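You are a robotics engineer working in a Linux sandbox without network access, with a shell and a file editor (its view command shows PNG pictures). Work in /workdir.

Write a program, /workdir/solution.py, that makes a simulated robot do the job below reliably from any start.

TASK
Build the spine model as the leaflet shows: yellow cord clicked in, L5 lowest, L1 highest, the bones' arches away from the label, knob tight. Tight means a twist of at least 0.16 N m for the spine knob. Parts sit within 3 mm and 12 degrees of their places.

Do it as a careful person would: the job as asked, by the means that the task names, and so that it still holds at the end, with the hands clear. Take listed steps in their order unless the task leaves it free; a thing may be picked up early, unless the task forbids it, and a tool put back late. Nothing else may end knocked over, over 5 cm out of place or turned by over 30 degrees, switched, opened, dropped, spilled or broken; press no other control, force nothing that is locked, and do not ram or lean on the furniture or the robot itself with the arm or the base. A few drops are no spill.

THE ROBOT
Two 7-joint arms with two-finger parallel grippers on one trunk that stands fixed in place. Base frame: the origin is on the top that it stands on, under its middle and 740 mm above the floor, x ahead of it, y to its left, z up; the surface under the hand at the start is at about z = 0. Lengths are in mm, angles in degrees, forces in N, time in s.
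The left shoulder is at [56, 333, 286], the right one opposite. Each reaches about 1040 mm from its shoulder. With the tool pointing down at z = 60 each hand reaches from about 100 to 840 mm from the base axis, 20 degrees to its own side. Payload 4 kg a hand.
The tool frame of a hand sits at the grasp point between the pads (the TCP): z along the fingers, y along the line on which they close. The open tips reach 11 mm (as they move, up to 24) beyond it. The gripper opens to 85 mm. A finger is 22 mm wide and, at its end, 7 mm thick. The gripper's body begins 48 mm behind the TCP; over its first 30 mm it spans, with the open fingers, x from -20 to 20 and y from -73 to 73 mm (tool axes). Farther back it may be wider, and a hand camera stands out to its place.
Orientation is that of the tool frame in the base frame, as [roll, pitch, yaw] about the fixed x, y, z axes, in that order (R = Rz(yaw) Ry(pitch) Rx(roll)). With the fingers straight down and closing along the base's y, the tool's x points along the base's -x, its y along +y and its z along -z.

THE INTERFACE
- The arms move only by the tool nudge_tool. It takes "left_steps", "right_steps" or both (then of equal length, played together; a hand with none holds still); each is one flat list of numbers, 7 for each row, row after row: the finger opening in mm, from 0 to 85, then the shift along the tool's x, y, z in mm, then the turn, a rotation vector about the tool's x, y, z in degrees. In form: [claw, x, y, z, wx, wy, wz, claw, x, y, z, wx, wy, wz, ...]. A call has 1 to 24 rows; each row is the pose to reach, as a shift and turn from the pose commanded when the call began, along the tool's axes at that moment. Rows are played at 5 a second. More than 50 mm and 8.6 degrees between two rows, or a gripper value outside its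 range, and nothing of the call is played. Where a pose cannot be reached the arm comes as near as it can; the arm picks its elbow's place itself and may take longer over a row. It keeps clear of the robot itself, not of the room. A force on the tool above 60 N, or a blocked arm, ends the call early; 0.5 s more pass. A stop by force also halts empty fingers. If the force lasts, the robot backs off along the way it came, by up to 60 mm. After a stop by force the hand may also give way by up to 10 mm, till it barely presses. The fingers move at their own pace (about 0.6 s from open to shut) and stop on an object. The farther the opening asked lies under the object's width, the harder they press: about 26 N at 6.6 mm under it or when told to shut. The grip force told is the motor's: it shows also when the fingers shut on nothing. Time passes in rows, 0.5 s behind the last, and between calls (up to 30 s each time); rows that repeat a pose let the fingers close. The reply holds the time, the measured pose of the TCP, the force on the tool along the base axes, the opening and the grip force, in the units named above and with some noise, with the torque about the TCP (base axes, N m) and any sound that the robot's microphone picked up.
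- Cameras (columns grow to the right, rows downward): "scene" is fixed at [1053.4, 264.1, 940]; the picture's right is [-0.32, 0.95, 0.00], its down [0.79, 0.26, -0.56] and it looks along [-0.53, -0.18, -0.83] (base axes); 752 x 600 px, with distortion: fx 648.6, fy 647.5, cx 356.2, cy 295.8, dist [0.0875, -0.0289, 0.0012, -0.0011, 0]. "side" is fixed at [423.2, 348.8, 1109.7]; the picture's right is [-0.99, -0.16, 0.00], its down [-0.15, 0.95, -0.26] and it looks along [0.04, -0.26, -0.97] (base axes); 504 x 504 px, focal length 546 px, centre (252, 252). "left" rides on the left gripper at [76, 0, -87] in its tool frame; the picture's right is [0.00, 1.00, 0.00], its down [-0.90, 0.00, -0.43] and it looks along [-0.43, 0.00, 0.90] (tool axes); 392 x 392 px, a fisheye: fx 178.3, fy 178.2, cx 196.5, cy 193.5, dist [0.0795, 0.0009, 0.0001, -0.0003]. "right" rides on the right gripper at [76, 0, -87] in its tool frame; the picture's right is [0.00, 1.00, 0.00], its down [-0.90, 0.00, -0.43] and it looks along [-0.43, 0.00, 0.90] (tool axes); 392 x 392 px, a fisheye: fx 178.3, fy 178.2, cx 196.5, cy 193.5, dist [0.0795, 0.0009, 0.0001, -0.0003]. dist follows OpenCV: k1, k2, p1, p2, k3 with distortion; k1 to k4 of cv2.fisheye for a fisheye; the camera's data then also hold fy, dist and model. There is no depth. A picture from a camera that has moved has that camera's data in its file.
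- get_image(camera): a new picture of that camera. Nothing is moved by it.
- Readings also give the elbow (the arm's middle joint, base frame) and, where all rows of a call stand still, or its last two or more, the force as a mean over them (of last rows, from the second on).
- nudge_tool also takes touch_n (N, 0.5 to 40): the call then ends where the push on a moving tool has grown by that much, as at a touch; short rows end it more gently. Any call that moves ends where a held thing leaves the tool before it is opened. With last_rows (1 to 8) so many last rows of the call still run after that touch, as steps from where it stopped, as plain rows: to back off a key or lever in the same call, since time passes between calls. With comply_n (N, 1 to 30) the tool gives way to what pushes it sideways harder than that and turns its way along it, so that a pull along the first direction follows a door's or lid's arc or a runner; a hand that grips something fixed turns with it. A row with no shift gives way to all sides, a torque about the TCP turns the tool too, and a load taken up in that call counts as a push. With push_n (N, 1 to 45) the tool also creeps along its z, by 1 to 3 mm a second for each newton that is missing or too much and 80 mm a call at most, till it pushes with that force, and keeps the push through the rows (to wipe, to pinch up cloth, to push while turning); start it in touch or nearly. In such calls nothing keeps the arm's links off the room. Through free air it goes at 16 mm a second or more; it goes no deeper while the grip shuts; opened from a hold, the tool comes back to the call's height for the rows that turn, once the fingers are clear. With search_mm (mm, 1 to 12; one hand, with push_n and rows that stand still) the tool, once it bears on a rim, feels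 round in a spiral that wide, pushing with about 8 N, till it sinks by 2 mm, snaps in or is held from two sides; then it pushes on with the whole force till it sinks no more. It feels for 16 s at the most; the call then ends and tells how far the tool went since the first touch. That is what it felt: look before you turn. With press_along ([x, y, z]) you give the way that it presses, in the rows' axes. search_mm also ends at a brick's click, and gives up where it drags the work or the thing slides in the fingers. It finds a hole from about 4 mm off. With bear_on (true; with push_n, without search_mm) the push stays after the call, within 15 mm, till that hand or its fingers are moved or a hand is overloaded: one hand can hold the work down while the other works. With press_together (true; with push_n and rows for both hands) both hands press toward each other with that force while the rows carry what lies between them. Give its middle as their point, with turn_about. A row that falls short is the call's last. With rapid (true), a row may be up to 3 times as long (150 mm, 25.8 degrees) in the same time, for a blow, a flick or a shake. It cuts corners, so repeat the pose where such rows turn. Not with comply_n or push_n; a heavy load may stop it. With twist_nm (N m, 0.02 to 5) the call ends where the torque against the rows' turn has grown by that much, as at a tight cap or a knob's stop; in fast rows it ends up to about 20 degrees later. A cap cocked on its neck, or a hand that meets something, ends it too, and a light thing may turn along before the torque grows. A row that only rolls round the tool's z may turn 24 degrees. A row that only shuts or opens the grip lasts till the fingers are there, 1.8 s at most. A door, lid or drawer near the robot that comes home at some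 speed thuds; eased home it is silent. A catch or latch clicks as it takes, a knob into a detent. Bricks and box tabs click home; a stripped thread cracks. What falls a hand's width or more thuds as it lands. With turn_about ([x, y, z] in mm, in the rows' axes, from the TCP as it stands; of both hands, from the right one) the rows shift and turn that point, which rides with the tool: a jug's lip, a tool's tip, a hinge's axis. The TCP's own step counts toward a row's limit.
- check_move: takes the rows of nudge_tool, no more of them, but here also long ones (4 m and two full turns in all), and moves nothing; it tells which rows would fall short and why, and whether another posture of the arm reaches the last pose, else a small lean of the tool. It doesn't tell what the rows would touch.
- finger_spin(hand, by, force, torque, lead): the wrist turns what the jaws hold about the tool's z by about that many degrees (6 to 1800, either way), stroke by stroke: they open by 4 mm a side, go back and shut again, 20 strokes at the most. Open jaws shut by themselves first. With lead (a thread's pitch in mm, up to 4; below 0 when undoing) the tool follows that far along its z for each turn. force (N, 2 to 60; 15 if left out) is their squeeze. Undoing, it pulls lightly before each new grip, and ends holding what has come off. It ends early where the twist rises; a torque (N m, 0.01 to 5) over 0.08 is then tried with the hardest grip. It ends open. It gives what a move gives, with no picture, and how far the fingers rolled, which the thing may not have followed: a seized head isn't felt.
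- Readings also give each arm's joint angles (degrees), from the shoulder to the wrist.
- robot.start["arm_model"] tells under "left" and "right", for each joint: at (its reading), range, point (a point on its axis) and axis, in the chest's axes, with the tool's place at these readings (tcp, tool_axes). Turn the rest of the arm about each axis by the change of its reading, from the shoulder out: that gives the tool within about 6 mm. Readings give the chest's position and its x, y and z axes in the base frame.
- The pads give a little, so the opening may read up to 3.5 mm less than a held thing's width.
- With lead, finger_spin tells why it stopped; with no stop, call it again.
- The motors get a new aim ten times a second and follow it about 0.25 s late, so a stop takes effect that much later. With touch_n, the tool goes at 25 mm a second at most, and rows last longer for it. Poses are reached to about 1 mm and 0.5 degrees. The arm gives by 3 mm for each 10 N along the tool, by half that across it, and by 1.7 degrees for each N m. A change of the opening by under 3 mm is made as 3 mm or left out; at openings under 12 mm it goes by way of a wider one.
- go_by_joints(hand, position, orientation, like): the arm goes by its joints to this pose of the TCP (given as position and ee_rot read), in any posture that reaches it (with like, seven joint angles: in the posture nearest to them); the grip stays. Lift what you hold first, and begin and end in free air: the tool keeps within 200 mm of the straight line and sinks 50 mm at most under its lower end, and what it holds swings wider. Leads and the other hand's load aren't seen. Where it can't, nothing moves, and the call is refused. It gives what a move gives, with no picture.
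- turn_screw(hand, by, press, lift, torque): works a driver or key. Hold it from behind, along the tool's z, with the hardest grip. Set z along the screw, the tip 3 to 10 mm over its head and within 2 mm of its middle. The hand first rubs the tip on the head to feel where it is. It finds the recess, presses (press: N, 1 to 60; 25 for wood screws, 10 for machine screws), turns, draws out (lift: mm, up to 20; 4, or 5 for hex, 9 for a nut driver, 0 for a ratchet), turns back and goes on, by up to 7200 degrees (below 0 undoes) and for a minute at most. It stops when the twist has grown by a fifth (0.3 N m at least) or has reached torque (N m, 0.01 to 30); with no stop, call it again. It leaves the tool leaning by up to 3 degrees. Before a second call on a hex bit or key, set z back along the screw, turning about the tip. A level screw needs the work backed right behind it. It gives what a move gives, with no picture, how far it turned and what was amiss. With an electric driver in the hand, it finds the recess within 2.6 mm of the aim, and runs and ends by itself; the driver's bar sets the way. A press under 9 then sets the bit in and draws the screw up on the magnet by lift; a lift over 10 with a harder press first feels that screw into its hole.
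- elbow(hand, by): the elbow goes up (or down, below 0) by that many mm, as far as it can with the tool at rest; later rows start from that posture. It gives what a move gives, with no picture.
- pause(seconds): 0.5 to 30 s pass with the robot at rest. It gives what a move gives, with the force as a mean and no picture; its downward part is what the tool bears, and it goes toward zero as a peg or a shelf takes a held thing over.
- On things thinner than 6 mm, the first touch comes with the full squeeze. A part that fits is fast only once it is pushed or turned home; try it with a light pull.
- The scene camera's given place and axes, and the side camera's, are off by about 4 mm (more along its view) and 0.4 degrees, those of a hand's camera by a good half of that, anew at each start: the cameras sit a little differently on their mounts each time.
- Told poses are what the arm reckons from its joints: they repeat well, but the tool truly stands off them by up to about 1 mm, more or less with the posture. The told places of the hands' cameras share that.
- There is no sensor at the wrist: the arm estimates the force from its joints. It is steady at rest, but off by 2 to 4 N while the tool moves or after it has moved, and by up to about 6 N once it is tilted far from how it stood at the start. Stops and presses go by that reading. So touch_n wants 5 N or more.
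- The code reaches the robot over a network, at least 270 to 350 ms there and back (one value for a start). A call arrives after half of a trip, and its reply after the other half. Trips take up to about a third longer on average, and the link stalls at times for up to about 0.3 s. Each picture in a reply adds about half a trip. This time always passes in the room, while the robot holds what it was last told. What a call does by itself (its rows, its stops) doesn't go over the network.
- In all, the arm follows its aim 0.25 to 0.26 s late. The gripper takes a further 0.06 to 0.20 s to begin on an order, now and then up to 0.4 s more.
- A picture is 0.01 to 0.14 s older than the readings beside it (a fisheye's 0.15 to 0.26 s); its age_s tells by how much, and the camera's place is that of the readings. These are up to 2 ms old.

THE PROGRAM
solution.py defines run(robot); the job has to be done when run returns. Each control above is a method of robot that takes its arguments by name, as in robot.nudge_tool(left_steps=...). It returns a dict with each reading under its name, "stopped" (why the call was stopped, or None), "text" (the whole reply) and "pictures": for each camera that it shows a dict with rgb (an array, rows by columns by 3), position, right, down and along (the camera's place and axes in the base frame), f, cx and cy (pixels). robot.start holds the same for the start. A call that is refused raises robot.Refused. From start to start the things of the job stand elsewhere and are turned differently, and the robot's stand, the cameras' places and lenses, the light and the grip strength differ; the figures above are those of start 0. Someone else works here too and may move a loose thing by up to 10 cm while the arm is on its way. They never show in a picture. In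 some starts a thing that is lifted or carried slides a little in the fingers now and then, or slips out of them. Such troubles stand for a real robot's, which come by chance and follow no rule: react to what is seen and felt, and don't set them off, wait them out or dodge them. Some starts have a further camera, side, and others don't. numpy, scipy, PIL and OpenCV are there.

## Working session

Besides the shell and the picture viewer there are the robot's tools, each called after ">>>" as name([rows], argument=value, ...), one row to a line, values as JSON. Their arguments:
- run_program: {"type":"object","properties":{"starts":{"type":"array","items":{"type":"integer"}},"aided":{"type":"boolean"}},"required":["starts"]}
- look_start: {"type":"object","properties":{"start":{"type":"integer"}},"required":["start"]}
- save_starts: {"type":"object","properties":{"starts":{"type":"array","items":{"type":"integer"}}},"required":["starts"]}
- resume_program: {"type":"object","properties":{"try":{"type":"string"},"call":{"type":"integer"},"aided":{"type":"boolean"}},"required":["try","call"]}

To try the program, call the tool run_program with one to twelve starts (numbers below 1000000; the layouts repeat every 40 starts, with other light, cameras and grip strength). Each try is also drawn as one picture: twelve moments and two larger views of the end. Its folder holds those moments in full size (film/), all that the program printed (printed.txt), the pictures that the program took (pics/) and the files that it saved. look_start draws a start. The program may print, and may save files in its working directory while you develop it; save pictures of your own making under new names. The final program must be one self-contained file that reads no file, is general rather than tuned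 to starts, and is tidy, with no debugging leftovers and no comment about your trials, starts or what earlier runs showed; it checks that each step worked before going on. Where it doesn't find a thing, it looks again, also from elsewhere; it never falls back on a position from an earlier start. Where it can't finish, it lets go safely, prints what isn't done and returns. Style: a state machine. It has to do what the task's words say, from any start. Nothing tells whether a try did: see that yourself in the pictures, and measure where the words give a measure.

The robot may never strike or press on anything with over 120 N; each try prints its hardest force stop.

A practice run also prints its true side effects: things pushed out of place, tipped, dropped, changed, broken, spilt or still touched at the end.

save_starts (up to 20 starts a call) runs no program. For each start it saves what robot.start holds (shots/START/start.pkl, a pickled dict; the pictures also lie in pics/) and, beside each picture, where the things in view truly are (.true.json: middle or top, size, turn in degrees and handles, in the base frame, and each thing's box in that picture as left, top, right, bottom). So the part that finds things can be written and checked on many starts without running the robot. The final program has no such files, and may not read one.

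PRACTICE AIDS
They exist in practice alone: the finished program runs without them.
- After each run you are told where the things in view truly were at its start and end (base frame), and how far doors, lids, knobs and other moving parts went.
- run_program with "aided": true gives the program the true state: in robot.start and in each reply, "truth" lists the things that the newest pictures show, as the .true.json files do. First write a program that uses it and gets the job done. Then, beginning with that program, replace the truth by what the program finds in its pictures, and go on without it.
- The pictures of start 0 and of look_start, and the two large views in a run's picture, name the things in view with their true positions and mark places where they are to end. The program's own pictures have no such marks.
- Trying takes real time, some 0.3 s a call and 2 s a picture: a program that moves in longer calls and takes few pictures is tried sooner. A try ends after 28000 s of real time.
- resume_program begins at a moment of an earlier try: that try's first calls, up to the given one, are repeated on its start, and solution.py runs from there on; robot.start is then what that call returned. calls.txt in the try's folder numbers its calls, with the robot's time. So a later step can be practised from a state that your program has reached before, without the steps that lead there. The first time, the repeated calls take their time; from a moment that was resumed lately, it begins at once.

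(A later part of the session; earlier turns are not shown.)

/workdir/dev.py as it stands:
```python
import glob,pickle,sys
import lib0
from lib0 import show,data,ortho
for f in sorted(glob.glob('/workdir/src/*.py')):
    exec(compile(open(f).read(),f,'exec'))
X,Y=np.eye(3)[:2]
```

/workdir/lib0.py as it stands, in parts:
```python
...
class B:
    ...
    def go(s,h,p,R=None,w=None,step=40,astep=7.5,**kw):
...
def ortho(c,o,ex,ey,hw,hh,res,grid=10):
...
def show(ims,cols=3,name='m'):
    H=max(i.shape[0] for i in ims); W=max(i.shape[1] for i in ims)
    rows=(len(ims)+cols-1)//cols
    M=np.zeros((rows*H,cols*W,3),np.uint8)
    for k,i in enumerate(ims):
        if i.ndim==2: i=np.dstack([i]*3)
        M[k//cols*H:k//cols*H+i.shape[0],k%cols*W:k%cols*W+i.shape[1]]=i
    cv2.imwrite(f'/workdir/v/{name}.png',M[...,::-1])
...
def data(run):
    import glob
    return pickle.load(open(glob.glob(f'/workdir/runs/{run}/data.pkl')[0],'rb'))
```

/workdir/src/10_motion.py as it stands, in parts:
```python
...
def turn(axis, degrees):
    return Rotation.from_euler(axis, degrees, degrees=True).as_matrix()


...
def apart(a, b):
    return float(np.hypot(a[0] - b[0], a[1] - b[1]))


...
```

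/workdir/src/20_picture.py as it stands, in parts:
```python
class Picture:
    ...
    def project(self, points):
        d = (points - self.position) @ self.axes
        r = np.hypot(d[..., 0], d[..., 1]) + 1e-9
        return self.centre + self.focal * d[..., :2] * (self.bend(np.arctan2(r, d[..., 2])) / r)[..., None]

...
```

```bash
cd /workdir; cat > src/30_fit.py <<'E'


class Place:
    """Where a part is: the foot of its hole, its turn about the vertical and a lean (rotation vector)."""

    def __init__(self, p, yaw, lean=(0.0, 0.0, 0.0)):
        self.p, self.yaw, self.lean = np.array(p, float), float(yaw), np.array(lean, float)
        self.R = Rotation.from_rotvec(self.lean, degrees=True).as_matrix() @ turn("z", yaw)

    def __call__(self, local):
        return self.p + np.asarray(local, float) @ self.R.T


def oval(width, depth, power, count=48):
    """Points and outward normals of a rounded oval in the plane z = 0."""
    t = (np.arange(count) + 0.5) * 2 * np.pi / count
    d = np.stack([np.cos(t), np.sin(t)], 1)
    half = np.array([width, depth]) / 2
    xy = half * d / (np.abs(d) ** power).sum(1, keepdims=True) ** (1 / power)
    normal = np.sign(xy) * np.abs(xy / half) ** (power - 1) / half
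    normal /= np.linalg.norm(normal, axis=1, keepdims=True)
    return np.c_[xy, np.zeros(count)], np.c_[normal, np.zeros(count)]


def oblong(width, depth, along_width=5, along_depth=4):
    """Points and outward normals on the sides of a rectangle in the plane z = 0."""
    rows = []
    for side in (-1, 1):
        rows += [(x, side * depth / 2, 0, 0, side, 0) for x in np.linspace(-0.3, 0.3, along_width) * width]
        rows += [(side * width / 2, y, 0, side, 0, 0) for y in np.linspace(-0.25, 0.25, along_depth) * depth]
    return np.array(rows, float)[:, :3], np.array(rows, float)[:, 3:]


def find_edges(picture, image, points, normals, reach):
    """Looks along each normal for the place where the image falls most steeply."""
    start = picture.project(points)
    tangent = picture.project(points + 0.3 * normals[:, 1]) - start
    across = np.stack([tangent[:, 1], -tangent[:, 0]], 1)
    across /= np.linalg.norm(across, axis=1, keepdims=True) + 1e-9
    outward = picture.project(points + 0.3 * normals[:, 0]) - start
    across *= np.where((across * outward).sum(1) < 0, -1, 1)[:, None]
    steps = np.arange(-reach - 1.5, reach + 1.51, 0.25)
    uv = start[:, None] + steps[:, None] * across[:, None]
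    profile = ndimage.map_coordinates(image, [uv[..., 1], uv[..., 0]], order=1, mode="nearest")
    fall = np.maximum(-4 * ndimage.gaussian_filter1d(profile, 1.5, axis=1, order=1, mode="nearest"), 0)
    best = np.argmax(fall * np.exp(-0.5 * (steps / reach) ** 2) * (np.abs(steps) <= reach), axis=1)
    strength = fall[np.arange(len(best)), best]
    near = np.abs(steps - steps[best][:, None]) <= 1.5
    mass = near * np.maximum(fall - 0.55 * strength[:, None], 0) + 1e-9
    offset = (mass * steps).sum(1) / mass.sum(1)
    return start + offset[:, None] * across, across, strength


def with_tangents(normals):
    return np.stack([normals, np.cross(UP, normals)], 1)


def fit_outline(picture, image, outline, place, moves, spread, reaches=(3.0, 2.0, 1.5), firm=12.0):
    """Moves a part until its outline lies on the image's edges.

    Each of the moves is (shift, turn about the vertical, lean); spread is how far each is expected to go.
    Returns the place, the share of the outline that lies on an edge, and the amounts moved."""
    moves = np.array(moves, float)

    def moved(x):
        m = x[:len(moves)] @ moves
        return Place(place.p + m[:3], place.yaw + m[3], place.lean + m[4:])

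    x = np.zeros(len(moves) + 1)
    prior = 0.25 / np.append(spread, 0.15)
    for reach in reaches:
        now = moved(x)
        local, normals = outline(now.R.T @ (picture.position - now.p))
        edge, across, strength = find_edges(picture, image, now(local), normals @ now.R.T, reach)
        weight = np.clip(strength / firm - 0.25, 0, 1)

        def misses(y):
            return ((picture.project(moved(y)(local)) - edge) * across).sum(1) + y[-1]

        for _ in range(3):
            miss = misses(x)
            slope = np.stack([(misses(x + 0.01 * e) - miss) / 0.01 for e in np.eye(len(x))], 1)
            w = weight / (1 + (miss / (0.3 * reach)) ** 2)
            x = x - np.linalg.solve(slope.T @ (w[:, None] * slope) + np.diag(prior ** 2),
                                    slope.T @ (w * miss) + prior ** 2 * x)
    return moved(x), float(np.mean((np.abs(misses(x)) < 0.7) & (weight > 0.2))), x[:-1]


ON_TABLE = np.eye(7)[[0, 1, 3]]
E
python3 - <<'E'
from dev import *
ims=[]
for s in (0,3,10):
    D=data(f'010_start{s}')
    for d in [d for d in D if d['tag']=='cal'][1:3]:
        t=min([t for t in d['truth'] if t['name']=='spinal disc'],key=lambda t:apart(t['centre'],d['tool'][0]))
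        R=turn('z',t['yaw']); ims.append(ortho(d['pic'],at(t['centre'],9),R[:,0],R[:,1],30,22.5,.1))
show(ims,3)
E
```

```text
(no output)
```

View /workdir/v/m.png

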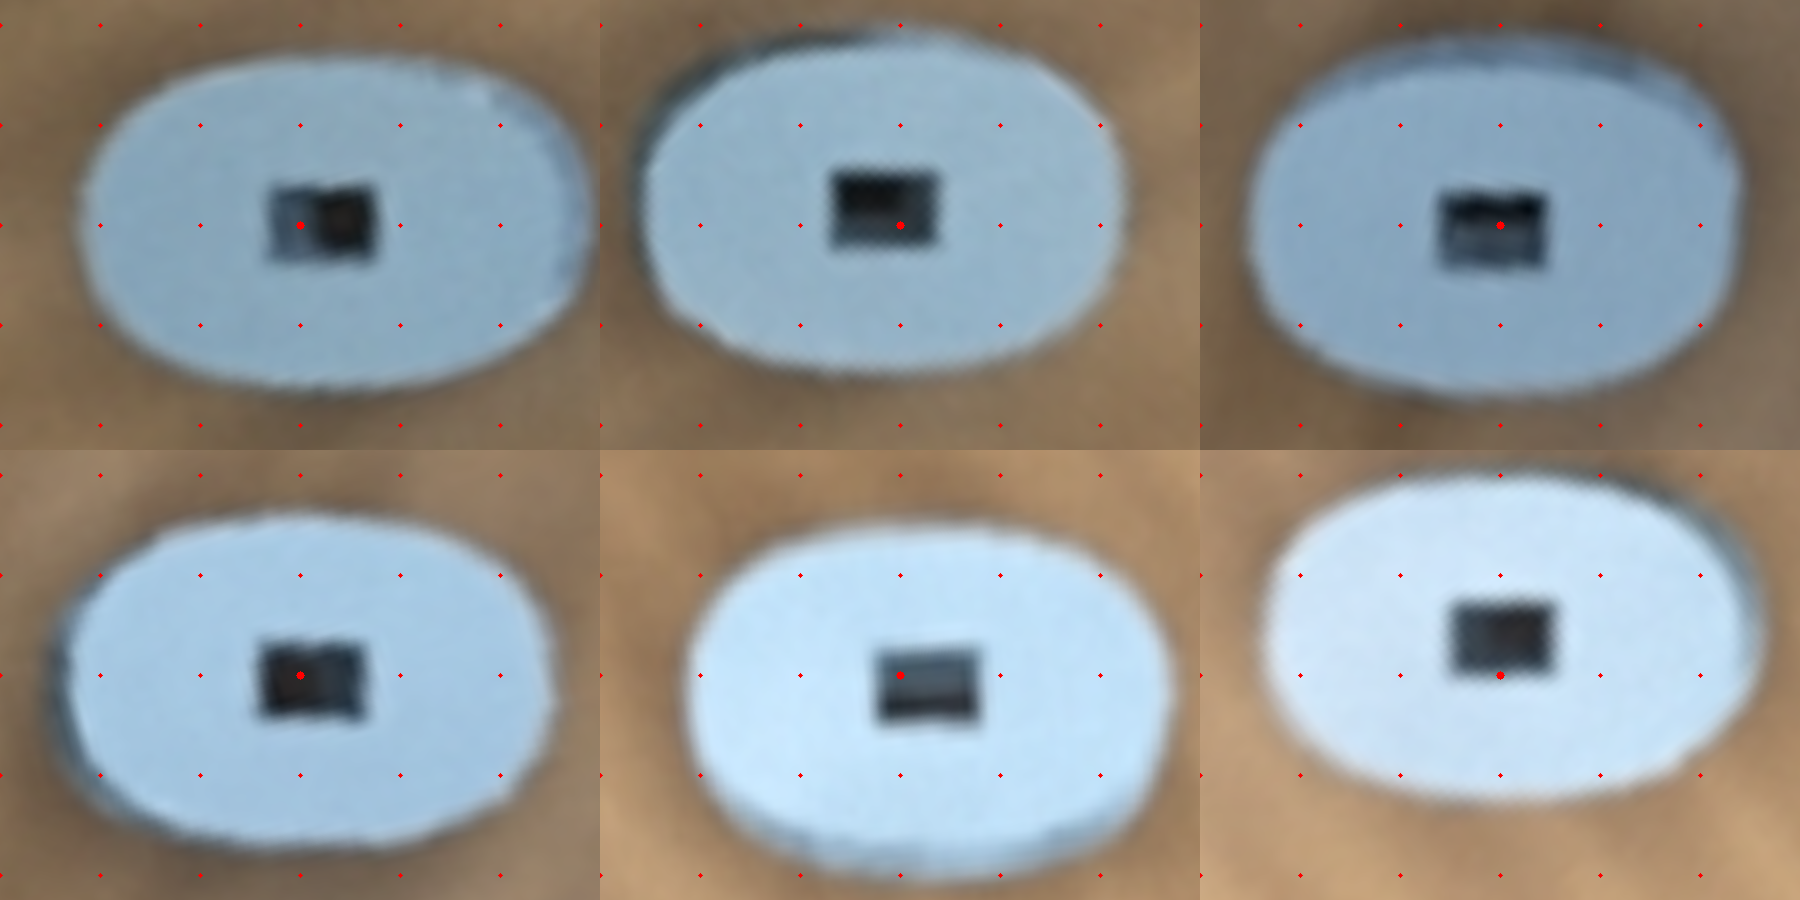

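```bash
cd /workdir; ls; cat dev.py; cat lib0.py; cat src/10_motion.py
```

```text
__pycache__
dev.py
lib0.py
lib1.py
pics
runs
shots
solution.py
src
start0
stats.py
v
import glob,pickle,sys
import lib0
from lib0 import show,data,ortho
for f in sorted(glob.glob('/workdir/src/*.py')):
    exec(compile(open(f).read(),f,'exec'))
X,Y=np.eye(3)[:2]
import numpy as np, pickle, os
from scipy.spatial.transform import Rotation as Rot
def Rz(a): return Rot.from_euler('z',a,degrees=True).as_matrix()
def Ry(a): return Rot.from_euler('y',a,degrees=True).as_matrix()
def Rx(a): return Rot.from_euler('x',a,degrees=True).as_matrix()
DOWN=np.diag([-1.,1,-1])
def ori(yaw,tilt=0):
    # yaw 0: camera on the -x side; tilt>0 : fingers point toward +x(yaw), camera goes low
    return Rz(yaw)@Ry(-tilt)@DOWN
class B:
    def __init__(s,robot):
        s.r=robot; s.last=robot.start; s.n=0
        s.w={h:min(85,robot.start[h+'_gripper_width']) for h in('left','right')}
    def pose(s,h):
        return np.array(s.last[h+'_position']),Rot.from_euler('xyz',s.last[h+'_ee_rot'],degrees=True).as_matrix()
    def go(s,h,p,R=None,w=None,step=40,astep=7.5,**kw):
        for it in range(6):
            p0,R0=s.pose(h)
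            if R is None: R=R0
            if w is not None: s.w[h]=w
            d=R0.T@(np.array(p,float)-p0); rv=Rot.from_matrix(R0.T@R).as_rotvec(degrees=True)
            n=int(max(1,np.ceil(np.linalg.norm(d)/step),np.ceil(np.linalg.norm(rv)/astep)))
            m=min(n,22)
            rows=[]
            for i in list(range(1,m+1))+[m]:
                rows+=[float(s.w[h])]+list(map(float,d*i/n))+list(map(float,rv*i/n))
            s.last=s.r.nudge_tool(**{h+'_steps':rows},**kw)
            if m==n or s.last['stopped']: break
        return s.last
    def pic(s,c,name=None):
        r=s.r.get_image(camera=c); s.n+=1
        pickle.dump(r,open(f'p_{name or s.n}.pkl','wb')); return r
import cv2
def project(c,P):
    P=np.asarray(P,float); d=P-c['position']
    x,y,z=d@c['right'],d@c['down'],d@c['along']
    k=c.get('dist'); fy=c.get('fy',c['f'])
    if c.get('model')=='fisheye':
        r=np.hypot(x,y)+1e-9; t=np.arctan2(r,z); t2=t*t
        s=t*(1+t2*(k[0]+t2*(k[1]+t2*(k[2]+t2*k[3]))))/r
        u,v=x*s,y*s
    else:
        u,v=x/z,y/z
        if k is not None:
            r2=u*u+v*v; s=1+r2*(k[0]+r2*(k[1]+r2*k[4]))
            u,v=u*s+2*k[2]*u*v+k[3]*(r2+2*u*u), v*s+k[2]*(r2+2*v*v)+2*k[3]*u*v
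    return np.stack([c['f']*u+c['cx'],fy*v+c['cy']],-1)
def ortho(c,o,ex,ey,hw,hh,res,grid=10):
    a=np.arange(-hw,hw,res); b=np.arange(-hh,hh,res)
    P=np.array(o,float)+a[None,:,None]*np.array(ex,float)-b[:,None,None]*np.array(ey,float)
    uv=project(c,P).astype(np.float32)
    im=cv2.remap(np.ascontiguousarray(c['rgb']),uv[...,0],uv[...,1],cv2.INTER_CUBIC)
    if grid:
        for g in np.arange(-(hw//grid)*grid,hw,grid):
            for h in np.arange(-(hh//grid)*grid,hh,grid):
                cv2.circle(im,(int(round((g+hw)/res)),int(round((h+hh)/res))),2 if (g or h) else 4,(255,0,0),-1)
    return im
def load(run,n):
    import glob
    r=pickle.load(open(glob.glob(f'/workdir/runs/{run}/p_{n}.pkl')[0],'rb'))
    return list(r['pictures'].values())[0]
def show(ims,cols=3,name='m'):
    H=max(i.shape[0] for i in ims); W=max(i.shape[1] for i in ims)
    rows=(len(ims)+cols-1)//cols
    M=np.zeros((rows*H,cols*W,3),np.uint8)
    for k,i in enumerate(ims):
        if i.ndim==2: i=np.dstack([i]*3)
        M[k//cols*H:k//cols*H+i.shape[0],k%cols*W:k%cols*W+i.shape[1]]=i
    cv2.imwrite(f'/workdir/v/{name}.png',M[...,::-1])
def campose(cam,R): return np.array(cam,float)-R@np.array([76,0,-87.])
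def data(run):
    import glob
    return pickle.load(open(glob.glob(f'/workdir/runs/{run}/data.pkl')[0],'rb'))
import cv2
import numpy as np
from scipy import ndimage
from scipy.optimize import least_squares, linear_sum_assignment
from scipy.spatial.transform import Rotation

UP = np.array([0.0, 0.0, 1.0])
FINGERS_DOWN = np.diag([-1.0, 1.0, -1.0])
CAMERA_IN_TOOL = np.array([76.0, 0.0, -87.0])
TRAVEL_Z = 305.0


def turn(axis, degrees):
    return Rotation.from_euler(axis, degrees, degrees=True).as_matrix()


def heading(degrees):
    return np.array([np.cos(np.radians(degrees)), np.sin(np.radians(degrees)), 0.0])


def bearing(vector):
    return float(np.degrees(np.arctan2(vector[1], vector[0])))


def wrap(degrees, period=360.0):
    return (degrees + period / 2) % period - period / 2


def at(point, z):
    return np.array([point[0], point[1], z], float)


def apart(a, b):
    return float(np.hypot(a[0] - b[0], a[1] - b[1]))


class Setback(Exception):
    """A step did not work; the state machine decides how to go on."""


class Pose:
    """A tool pose. The camera looks along yaw; a positive tilt swings the fingers that way."""

    def __init__(self, p, yaw, tilt=0.0):
        self.p, self.yaw, self.tilt = np.array(p, float), float(yaw), float(tilt)
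        self.R = turn("z", yaw) @ turn("y", -tilt) @ FINGERS_DOWN

    def moved(self, shift):
        return Pose(self.p + shift, self.yaw, self.tilt)

    def level(self, z):
        return Pose(at(self.p, z), self.yaw, self.tilt)


class Arm:
    """One arm. Keeps track of the commanded pose and plays paths as rows."""

    def __init__(self, robot, name):
        self.robot, self.name = robot, name
        self.sign = 1 if name == "left" else -1
        model = robot.start["arm_model"][name]
        joints = np.array(model["point"]) + robot.start["chest position"]
        self.shoulder = at(joints[0], joints[1][2])
        self.span = np.linalg.norm(joints[3] - joints[1]) + np.linalg.norm(joints[5] - joints[3]) - 8
        self.hand_length = np.linalg.norm(np.array(model["tcp"]) - model["point"][5])
        self.reply = robot.start
        self.opening = 85.0
        self.mount = np.zeros(6)
        self.calibrated = False
        self.pose = None
        self.adopt()

    def read(self, name):
        return np.array(self.reply[f"{self.name}_{name}"], float)

    def measured(self):
        return self.read("position"), turn("xyz", self.read("ee_rot"))

    def adopt(self):
        """Takes the measured pose as the commanded one."""
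        p, self.R = self.measured()
        yaw = bearing(self.R[:, 1]) - 90
        tilt = np.degrees(np.arctan2(self.R[:, 2] @ heading(yaw), -self.R[2, 2]))
        roll = 155 - self.read("joint angles")[6]
        expected = bearing(p - self.shoulder) + self.sign * roll
        self.pose = Pose(p, expected + wrap(yaw - expected), tilt)

    def roll(self, pose):
        """How far the wrist is wound: 0 with the camera toward the shoulder, usable up to about 320."""
        return self.sign * (pose.yaw - bearing(pose.p - self.shoulder))

    def wound(self, pose):
        """The same pose with its yaw on the turn that the wrist can take."""
        roll = self.roll(pose)
        return Pose(pose.p, pose.yaw + self.sign * (wrap(roll - 150) + 150 - roll), pose.tilt)

    def stretch(self, pose):
        """Distance from shoulder to wrist."""
        return float(np.linalg.norm(pose.p - self.hand_length * pose.R[:, 2] - self.shoulder))

    def above(self, pose, z=TRAVEL_Z):
        """The pose raised to z, drawn toward the shoulder as far as the reach demands."""
        pose = pose.level(z)
        inward = -heading(bearing(pose.p - self.shoulder))
        for _ in range(80):
            if self.stretch(pose) < self.span - 12:
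                break
            pose = pose.moved(5 * inward)
        return pose

    def line(self, a, b, step=45.0):
        n = int(np.ceil(max(np.linalg.norm(b.p - a.p) / step,
                            np.hypot(b.yaw - a.yaw, b.tilt - a.tilt) / 8.2, 1)))
        return [Pose(a.p + t * (b.p - a.p), a.yaw + t * (b.yaw - a.yaw), a.tilt + t * (b.tilt - a.tilt))
                for t in np.arange(1, n + 1) / n]

    def arc(self, a, b):
        """A swing about the shoulder."""
        ends = np.array([[apart(q.p, self.shoulder), bearing(q.p - self.shoulder), q.p[2], q.yaw, q.tilt]
                         for q in (a, b)])
        change = ends[1] - ends[0]
        length = np.linalg.norm([change[0], np.radians(change[1]) * ends[:, 0].max(), change[2]])
        n = int(np.ceil(max(length / 45, np.hypot(change[3], change[4]) / 8.2, 1)))
        steps = [ends[0] + t * change for t in np.arange(1, n + 1) / n]
        return [Pose(at(self.shoulder, z) + r * heading(az), yaw, tilt) for r, az, z, yaw, tilt in steps]

    def route(self, a, b):
        """Up to travel height, across, and down to b."""
        top_a = self.above(a, max(a.p[2], TRAVEL_Z))
        top_b = self.above(b, max(b.p[2], TRAVEL_Z))
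        path = self.line(a, top_a) if np.linalg.norm(top_a.p - a.p) > 3 else []
        path += self.arc(top_a, top_b)
        return path + (self.line(top_b, b) if np.linalg.norm(top_b.p - b.p) > 0.1 else [])

    def rows(self, path):
        rows = []
        for q in path:
            spin = Rotation.from_matrix(self.R.T @ q.R).as_rotvec(degrees=True)
            rows += [self.opening, *(self.R.T @ (q.p - self.pose.p)), *spin]
        return {f"{self.name}_steps": [float(v) for v in rows]}

    def can(self, path):
        """Asks the robot whether the arm can follow the path from where it is."""
        if len(path) > 24:
            path = [path[int(round(i))] for i in np.linspace(0, len(path) - 1, 25)[1:]]
        try:
            return "fall short" not in self.robot.check_move(**self.rows(path))["text"]
        except self.robot.Refused:
            return False

    def follow(self, path, opening=None, rest=1, **options):
        """Plays a path. Returns False where it ended early."""
        if opening is not None:
            self.opening = float(opening)
        path = list(path) + [path[-1]] * rest
        self.sounds = ""
        for first in range(0, len(path), 24):
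            part = path[first:first + 24]
            self.reply = self.robot.nudge_tool(**self.rows(part), **options)
            self.sounds += self.reply.get("heard", "")
            if self.reply["stopped"] or "out of reach" in self.reply["text"] or "push_n" in options:
                self.adopt()
                return False
            self.pose, self.R = part[-1], part[-1].R
        return True

    def go(self, pose, step=45.0, **options):
        return self.follow(self.line(self.pose, pose, step), **options)

    def travel(self, pose, **options):
        if not self.follow(self.route(self.pose, pose), **options):
            raise Setback(f"the {self.name} arm did not get where it was sent")

    def grip(self, opening):
        self.follow([self.pose], opening=opening, rest=2)
        return float(self.read("gripper_width"))
```

```bash
cd /workdir; cat src/20_picture.py src/30_fit.py; cat solution.py | head -120; cat stats.py
```

```text
class Picture:
    """A hand camera's picture, with its lens, its corrected mount and colours relative to the table."""

    def __init__(self, data, mount):
        self.data = data
        self.rgb = np.asarray(data["rgb"], np.float32)
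        self.focal = np.array([data["f"], data.get("fy", data["f"])])
        self.centre = np.array([data["cx"], data["cy"]])
        self.remount(mount)
        v, u = np.mgrid[:self.rgb.shape[0], :self.rgb.shape[1]]
        self.pixels = np.dstack([u, v]).astype(float)
        lit = ndimage.binary_erosion(self.rgb.max(2) > 6, iterations=3)
        du, dv = u - self.centre[0], v - self.centre[1]
        self.clear = lit & ((dv < 22) | ((np.abs(du) < 56) & (dv < 102)))
        ground = self.hit(self.pixels, 0.0)
        with np.errstate(invalid="ignore"):
            front = (np.abs(ground[..., 0] - 500) < 500) & (np.abs(ground[..., 1] - 50) < 260)
        log = np.log(cv2.GaussianBlur(self.rgb, (0, 0), 0.6) + 6)
        colour = np.dstack([log[..., 0] - log[..., 1], log[..., 2] - log[..., 1], log[..., 1]])
        sample = colour[self.clear & front] if (self.clear & front).sum() > 500 else colour[self.clear]
        warmth = sample[:, 0] - sample[:, 1]
        self.table = np.median(sample[warmth >= np.percentile(warmth, 30)], axis=0)
        self.red, self.blue, self.light = np.moveaxis(colour - self.table, 2, 0).astype(np.float32)

    def remount(self, mount):
        axes = np.array([self.data["right"], self.data["down"], self.data["along"]]).T
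        self.position = self.data["position"] + axes @ mount[:3]
        self.axes = axes @ Rotation.from_rotvec(mount[3:], degrees=True).as_matrix()

    def bend(self, angle):
        k = self.data["dist"]
        a2 = angle * angle
        return angle * (1 + a2 * (k[0] + a2 * (k[1] + a2 * (k[2] + a2 * k[3]))))

    def project(self, points):
        d = (points - self.position) @ self.axes
        r = np.hypot(d[..., 0], d[..., 1]) + 1e-9
        return self.centre + self.focal * d[..., :2] * (self.bend(np.arctan2(r, d[..., 2])) / r)[..., None]

    def rays(self, pixels):
        d = (np.asarray(pixels, float) - self.centre) / self.focal
        r = np.hypot(d[..., 0], d[..., 1]) + 1e-9
        angles = np.linspace(0, 1.6, 400)
        angle = np.interp(r, self.bend(angles), angles)
        return np.concatenate([d * (np.sin(angle) / r)[..., None], np.cos(angle)[..., None]], -1) @ self.axes.T

    def hit(self, pixels, z):
        """Where the pixels' rays meet the level plane z; NaN where they don't."""
        d = self.rays(pixels)
        t = np.where(d[..., 2] < -0.05, (z - self.position[2]) / np.minimum(d[..., 2], -0.05), np.nan)
        return self.position + d * t[..., None]

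    def sample(self, image, points, outside=0.0):
        uv = self.project(points)
        return ndimage.map_coordinates(image, [uv[..., 1], uv[..., 0]], order=1, cval=outside)


class Place:
    """Where a part is: the foot of its hole, its turn about the vertical and a lean (rotation vector)."""

    def __init__(self, p, yaw, lean=(0.0, 0.0, 0.0)):
        self.p, self.yaw, self.lean = np.array(p, float), float(yaw), np.array(lean, float)
        self.R = Rotation.from_rotvec(self.lean, degrees=True).as_matrix() @ turn("z", yaw)

    def __call__(self, local):
        return self.p + np.asarray(local, float) @ self.R.T


def oval(width, depth, power, count=48):
    """Points and outward normals of a rounded oval in the plane z = 0."""
    t = (np.arange(count) + 0.5) * 2 * np.pi / count
    half = np.array([width, depth]) / 2
    xy = half * d / (np.abs(d) ** power).sum(1, keepdims=True) ** (1 / power)
    normal = np.sign(xy) * np.abs(xy / half) ** (power - 1) / half
    normal /= np.linalg.norm(normal, axis=1, keepdims=True)
    return np.c_[xy, np.zeros(count)], np.c_[normal, np.zeros(count)]


def oblong(width, depth, along_width=5, along_depth=4):
    """Points and outward normals on the sides of a rectangle in the plane z = 0."""
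    rows = []
    for side in (-1, 1):
        rows += [(x, side * depth / 2, 0, 0, side, 0) for x in np.linspace(-0.3, 0.3, along_width) * width]
        rows += [(side * width / 2, y, 0, side, 0, 0) for y in np.linspace(-0.25, 0.25, along_depth) * depth]
    return np.array(rows, float)[:, :3], np.array(rows, float)[:, 3:]


def find_edges(picture, image, points, normals, reach):
    """Looks along each normal for the place where the image falls most steeply."""
    start = picture.project(points)
    tangent = picture.project(points + 0.3 * normals[:, 1]) - start
    across = np.stack([tangent[:, 1], -tangent[:, 0]], 1)
    across /= np.linalg.norm(across, axis=1, keepdims=True) + 1e-9
    outward = picture.project(points + 0.3 * normals[:, 0]) - start
    across *= np.where((across * outward).sum(1) < 0, -1, 1)[:, None]
    steps = np.arange(-reach - 1.5, reach + 1.51, 0.25)
    uv = start[:, None] + steps[:, None] * across[:, None]
    profile = ndimage.map_coordinates(image, [uv[..., 1], uv[..., 0]], order=1, mode="nearest")
    fall = np.maximum(-4 * ndimage.gaussian_filter1d(profile, 1.5, axis=1, order=1, mode="nearest"), 0)
    best = np.argmax(fall * np.exp(-0.5 * (steps / reach) ** 2) * (np.abs(steps) <= reach), axis=1)
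    strength = fall[np.arange(len(best)), best]
    near = np.abs(steps - steps[best][:, None]) <= 1.5
    mass = near * np.maximum(fall - 0.55 * strength[:, None], 0) + 1e-9
    offset = (mass * steps).sum(1) / mass.sum(1)
    return start + offset[:, None] * across, across, strength


def with_tangents(normals):
    return np.stack([normals, np.cross(UP, normals)], 1)


def fit_outline(picture, image, outline, place, moves, spread, reaches=(3.0, 2.0, 1.5), firm=12.0):
    """Moves a part until its outline lies on the image's edges.

    Each of the moves is (shift, turn about the vertical, lean); spread is how far each is expected to go.
    Returns the place, the share of the outline that lies on an edge, and the amounts moved."""
    moves = np.array(moves, float)

    def moved(x):
        m = x[:len(moves)] @ moves
        return Place(place.p + m[:3], place.yaw + m[3], place.lean + m[4:])

    x = np.zeros(len(moves) + 1)
    prior = 0.25 / np.append(spread, 0.15)
    for reach in reaches:
        now = moved(x)
        local, normals = outline(now.R.T @ (picture.position - now.p))
        edge, across, strength = find_edges(picture, image, now(local), normals @ now.R.T, reach)
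        weight = np.clip(strength / firm - 0.25, 0, 1)

        def misses(y):
            return ((picture.project(moved(y)(local)) - edge) * across).sum(1) + y[-1]

        for _ in range(3):
            miss = misses(x)
            slope = np.stack([(misses(x + 0.01 * e) - miss) / 0.01 for e in np.eye(len(x))], 1)
            w = weight / (1 + (miss / (0.3 * reach)) ** 2)
            x = x - np.linalg.solve(slope.T @ (w[:, None] * slope) + np.diag(prior ** 2),
                                    slope.T @ (w * miss) + prior ** 2 * x)
    return moved(x), float(np.mean((np.abs(misses(x)) < 0.7) & (weight > 0.2))), x[:-1]


ON_TABLE = np.eye(7)[[0, 1, 3]]
exec(open('/workdir/src/10_motion.py').read())
import pickle
def run(robot):
    L,R=Arm(robot,'left'),Arm(robot,'right')
    D=[]
    T=robot.start['truth']
    def pic(a,tag):
        r=robot.get_image(camera=a.name)
        D.append(dict(tag=tag,arm=a.name,pic=r['pictures'][a.name],truth=r['truth'],tool=a.measured(),joints=a.read('joint angles')))
        return r
    def park(a): a.travel(a.wound(Pose([230,a.sign*520,340],a.sign*120)))
    try:
        for a in (L,R): a.go(a.pose.level(max(a.pose.p[2],330)))
        park(R)
        for p,y,t in (([240,40,330],180,0),([500,40,330],180,0),([650,100,305],165,-25),([420,-50,330],90,0)):
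            a=L; a.travel(a.wound(Pose(p,y,t))); r=pic(a,'survey'); T=T+r['truth']; print(a.read('joint angles'),a.read('elbow'))
        T=list({(t['name'],tuple(t['centre'])):t for t in T}.values())
        tall=[t for t in T if t['name'] in('spine stand','yellow nerve cord')]
        def room(t): return min([apart(t['centre'],u['centre']) for u in tall if u is not t]+[t['centre'][1]+300 if t['centre'][0]>300 else 999, apart(t['centre'],[0,0]),apart(t['centre'],[60,330]),apart(t['centre'],[60,-330])])
        for a in (L,R):
            if a is R: park(L)
            C=[t for t in T if t['name']=='spinal disc' and 300<apart(t['centre'],a.shoulder)<680]
            c=max(C,key=room); print('cal',c['centre'],room(c))
            if room(c)<125: continue
            az=bearing(c['centre']-a.shoulder)
            a.travel(Pose(at(c['centre'],200),az+a.sign*30)); pic(a,'cal')
            for k in range(3):
                a.go(Pose(at(c['centre'],65),az+a.sign*(30+120*k))); pic(a,'cal')
            a.go(a.pose.level(200)); pic(a,'cal')
            if a is R: continue
            for t in T:
                if t['name'] in('vertebra','sacrum','spine knob') and room(t)>125 and 300<apart(t['centre'],a.shoulder)<700:
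                    az=bearing(t['centre']-a.shoulder)
                    q=Pose(at(t['centre'],90)-30*heading(az),az+180)
                    a.travel(q); pic(a,t['name'])
            st=[t for t in T if t['name']=='spine stand'][0]
            for y in (st['yaw']+90,st['yaw']-90):
                q=a.wound(Pose(at(st['centre'],305)+70*heading(y)+90*heading(y+90),y))
                if a.can(a.route(a.pose,q)): a.travel(q); pic(a,'rod')
        R.go(R.pose.level(300))
    finally:
        pickle.dump(D,open('data.pkl','wb'))
import json,glob,pickle,numpy as np
def truth(s):
    T={}
    for f in glob.glob(f'/workdir/shots/{s}/pics/*.true.json'):
        for t in json.load(open(f))['things']:
            T[(t['name'],tuple(t['centre']))]=t
    return list(T.values())
if __name__=='__main__':
  import matplotlib; matplotlib.use('Agg'); import matplotlib.pyplot as plt
```

```bash
cd /workdir; cat > /tmp/a.py <<'E'
from dev import *
D=data('010_start3')
for d in D: print(d['tag'],d['arm'],np.round(d['tool'][0]),len(d['truth']))
for t in D[0]['truth']: print(t)
print({k:v for k,v in D[0]['pic'].items() if k!='rgb'})
show([d['pic']['rgb'] for d in D[:12]],4)
E
PYTHONPATH=. python /tmp/a.py
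```

```text
Traceback (most recent call last):
  File "/tmp/a.py", line 1, in <module>
    from dev import *
  File "/workdir/dev.py", line 2, in <module>
    import lib0
  File "/workdir/lib0.py", line 33, in <module>
    import cv2
ModuleNotFoundError: No module named 'cv2'
```

View /workdir/v/m.png

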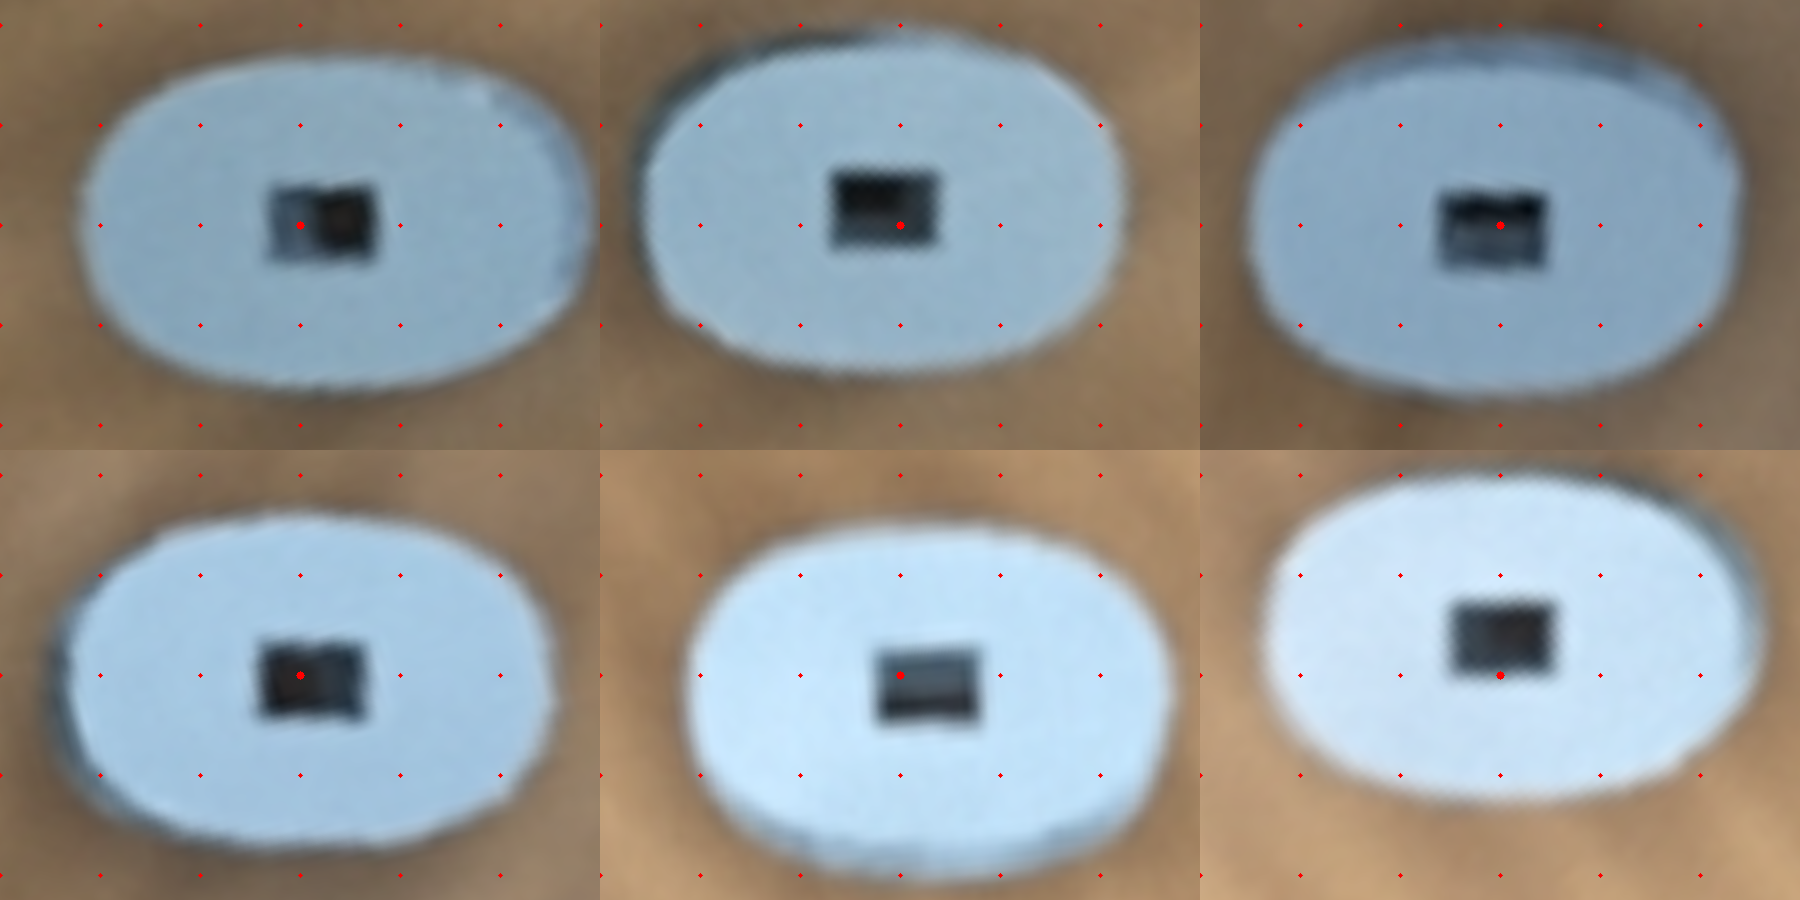

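```bash
cd /workdir; echo $PYTHONPATH; python - < /tmp/a.py
```

```text
survey left [240.  40. 330.] 16
survey left [500.  40. 330.] 16
survey left [650. 100. 305.] 16
survey left [420. -50. 330.] 16
cal left [425. 183. 200.] 16
cal left [425. 183.  65.] 16
cal left [425. 183.  65.] 16
cal left [425. 183.  65.] 16
cal left [425. 184. 200.] 16
vertebra left [684. 190.  90.] 16
vertebra left [524.  33.  90.] 16
vertebra left [503. 202.  90.] 16
vertebra left [473. -91.  90.] 16
rod left [ 284. -174.  305.] 16
rod left [395.  25. 305.] 16
cal right [425. 183. 201.] 16
cal right [425. 184.  65.] 16
cal right [426. 184.  66.] 16
cal right [425. 184.  65.] 16
cal right [426. 183. 201.] 16
{'name': 'spine stand', 'centre': [340.0, -75.0, 121.0], 'size': [124.0, 124.0, 242.0], 'yaw': 99.0, 'tilt': 0, 'foot_top_z': [0.0, 242.0]}
{'name': 'sacrum', 'centre': [300.0, 207.0, 18.0], 'size': [88.0, 56.0, 36.0], 'yaw': 8.0, 'tilt': 0, 'foot_top_z': [0.0, 36.0]}
{'name': 'spinal disc', 'centre': [135.0, -241.0, 5.0], 'size': [49.0, 33.0, 9.0], 'yaw': 52.0, 'tilt': 0, 'foot_top_z': [0.0, 9.0]}
{'name': 'vertebra', 'centre': [714.0, 183.0, 15.0], 'size': [88.0, 86.0, 30.0], 'yaw': -51.0, 'tilt': 0, 'foot_top_z': [0.0, 30.0]}
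{'name': 'spinal disc', 'centre': [152.0, 212.0, 5.0], 'size': [49.0, 33.0, 9.0], 'yaw': -92.0, 'tilt': 0, 'foot_top_z': [0.0, 9.0]}
{'name': 'vertebra', 'centre': [549.0, 17.0, 15.0], 'size': [84.0, 86.0, 30.0], 'yaw': -23.0, 'tilt': 0, 'foot_top_z': [0.0, 30.0]}
{'name': 'spinal disc', 'centre': [425.0, 183.0, 5.0], 'size': [49.0, 33.0, 9.0], 'yaw': 113.0, 'tilt': 0, 'foot_top_z': [0.0, 9.0]}
{'name': 'vertebra', 'centre': [532.0, 193.0, 15.0], 'size': [90.0, 85.0, 30.0], 'yaw': -132.0, 'tilt': 0, 'foot_top_z': [0.0, 30.0]}
{'name': 'spinal disc', 'centre': [76.0, 120.0, 5.0], 'size': [49.0, 33.0, 9.0], 'yaw': -139.0, 'tilt': 0, 'foot_top_z': [0.0, 9.0]}
{'name': 'vertebra', 'centre': [494.0, -113.0, 15.0], 'size': [82.0, 85.0, 30.0], 'yaw': 94.0, 'tilt': 0, 'foot_top_z': [0.0, 30.0]}
{'name': 'spinal disc', 'centre': [51.0, -222.0, 5.0], 'size': [49.0, 33.0, 9.0], 'yaw': -137.0, 'tilt': 0, 'foot_top_z': [0.0, 9.0]}
{'name': 'vertebra', 'centre': [802.0, 41.0, 15.0], 'size': [74.0, 84.0, 30.0], 'yaw': -16.0, 'tilt': 0, 'foot_top_z': [0.0, 30.0]}
{'name': 'spinal disc', 'centre': [371.0, 91.0, 5.0], 'size': [49.0, 33.0, 9.0], 'yaw': -9.0, 'tilt': 0, 'foot_top_z': [0.0, 9.0]}
{'name': 'yellow nerve cord', 'centre': [155.0, 28.0, 96.0], 'size': [9.0, 9.0, 179.0], 'yaw': -69.0, 'tilt': 0, 'foot_top_z': [6.0, 185.0]}
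{'name': 'spine knob', 'centre': [235.0, 20.0, 8.0], 'size': [30.0, 30.0, 15.0], 'yaw': 88.0, 'tilt': 0, 'foot_top_z': [0.0, 15.0]}
{'name': 'cord block', 'centre': [155.0, 28.0, 16.0], 'size': [56.0, 56.0, 32.0], 'yaw': -159.0, 'tilt': 0, 'foot_top_z': [0.0, 32.0]}
{'position': array([315.1,  39.7, 417.7]), 'right': array([ 2.e-04, -1.e+00, -4.e-03]), 'down': array([-0.9039, -0.0019,  0.4279]), 'along': array([-0.4279,  0.0036, -0.9039]), 'f': 178.3, 'cx': 196.5, 'cy': 193.5, 'fy': 178.2, 'dist': array([ 0.0795,  0.0009,  0.0001, -0.0003]), 'model': 'fisheye', 'age_s': 0.237}
```

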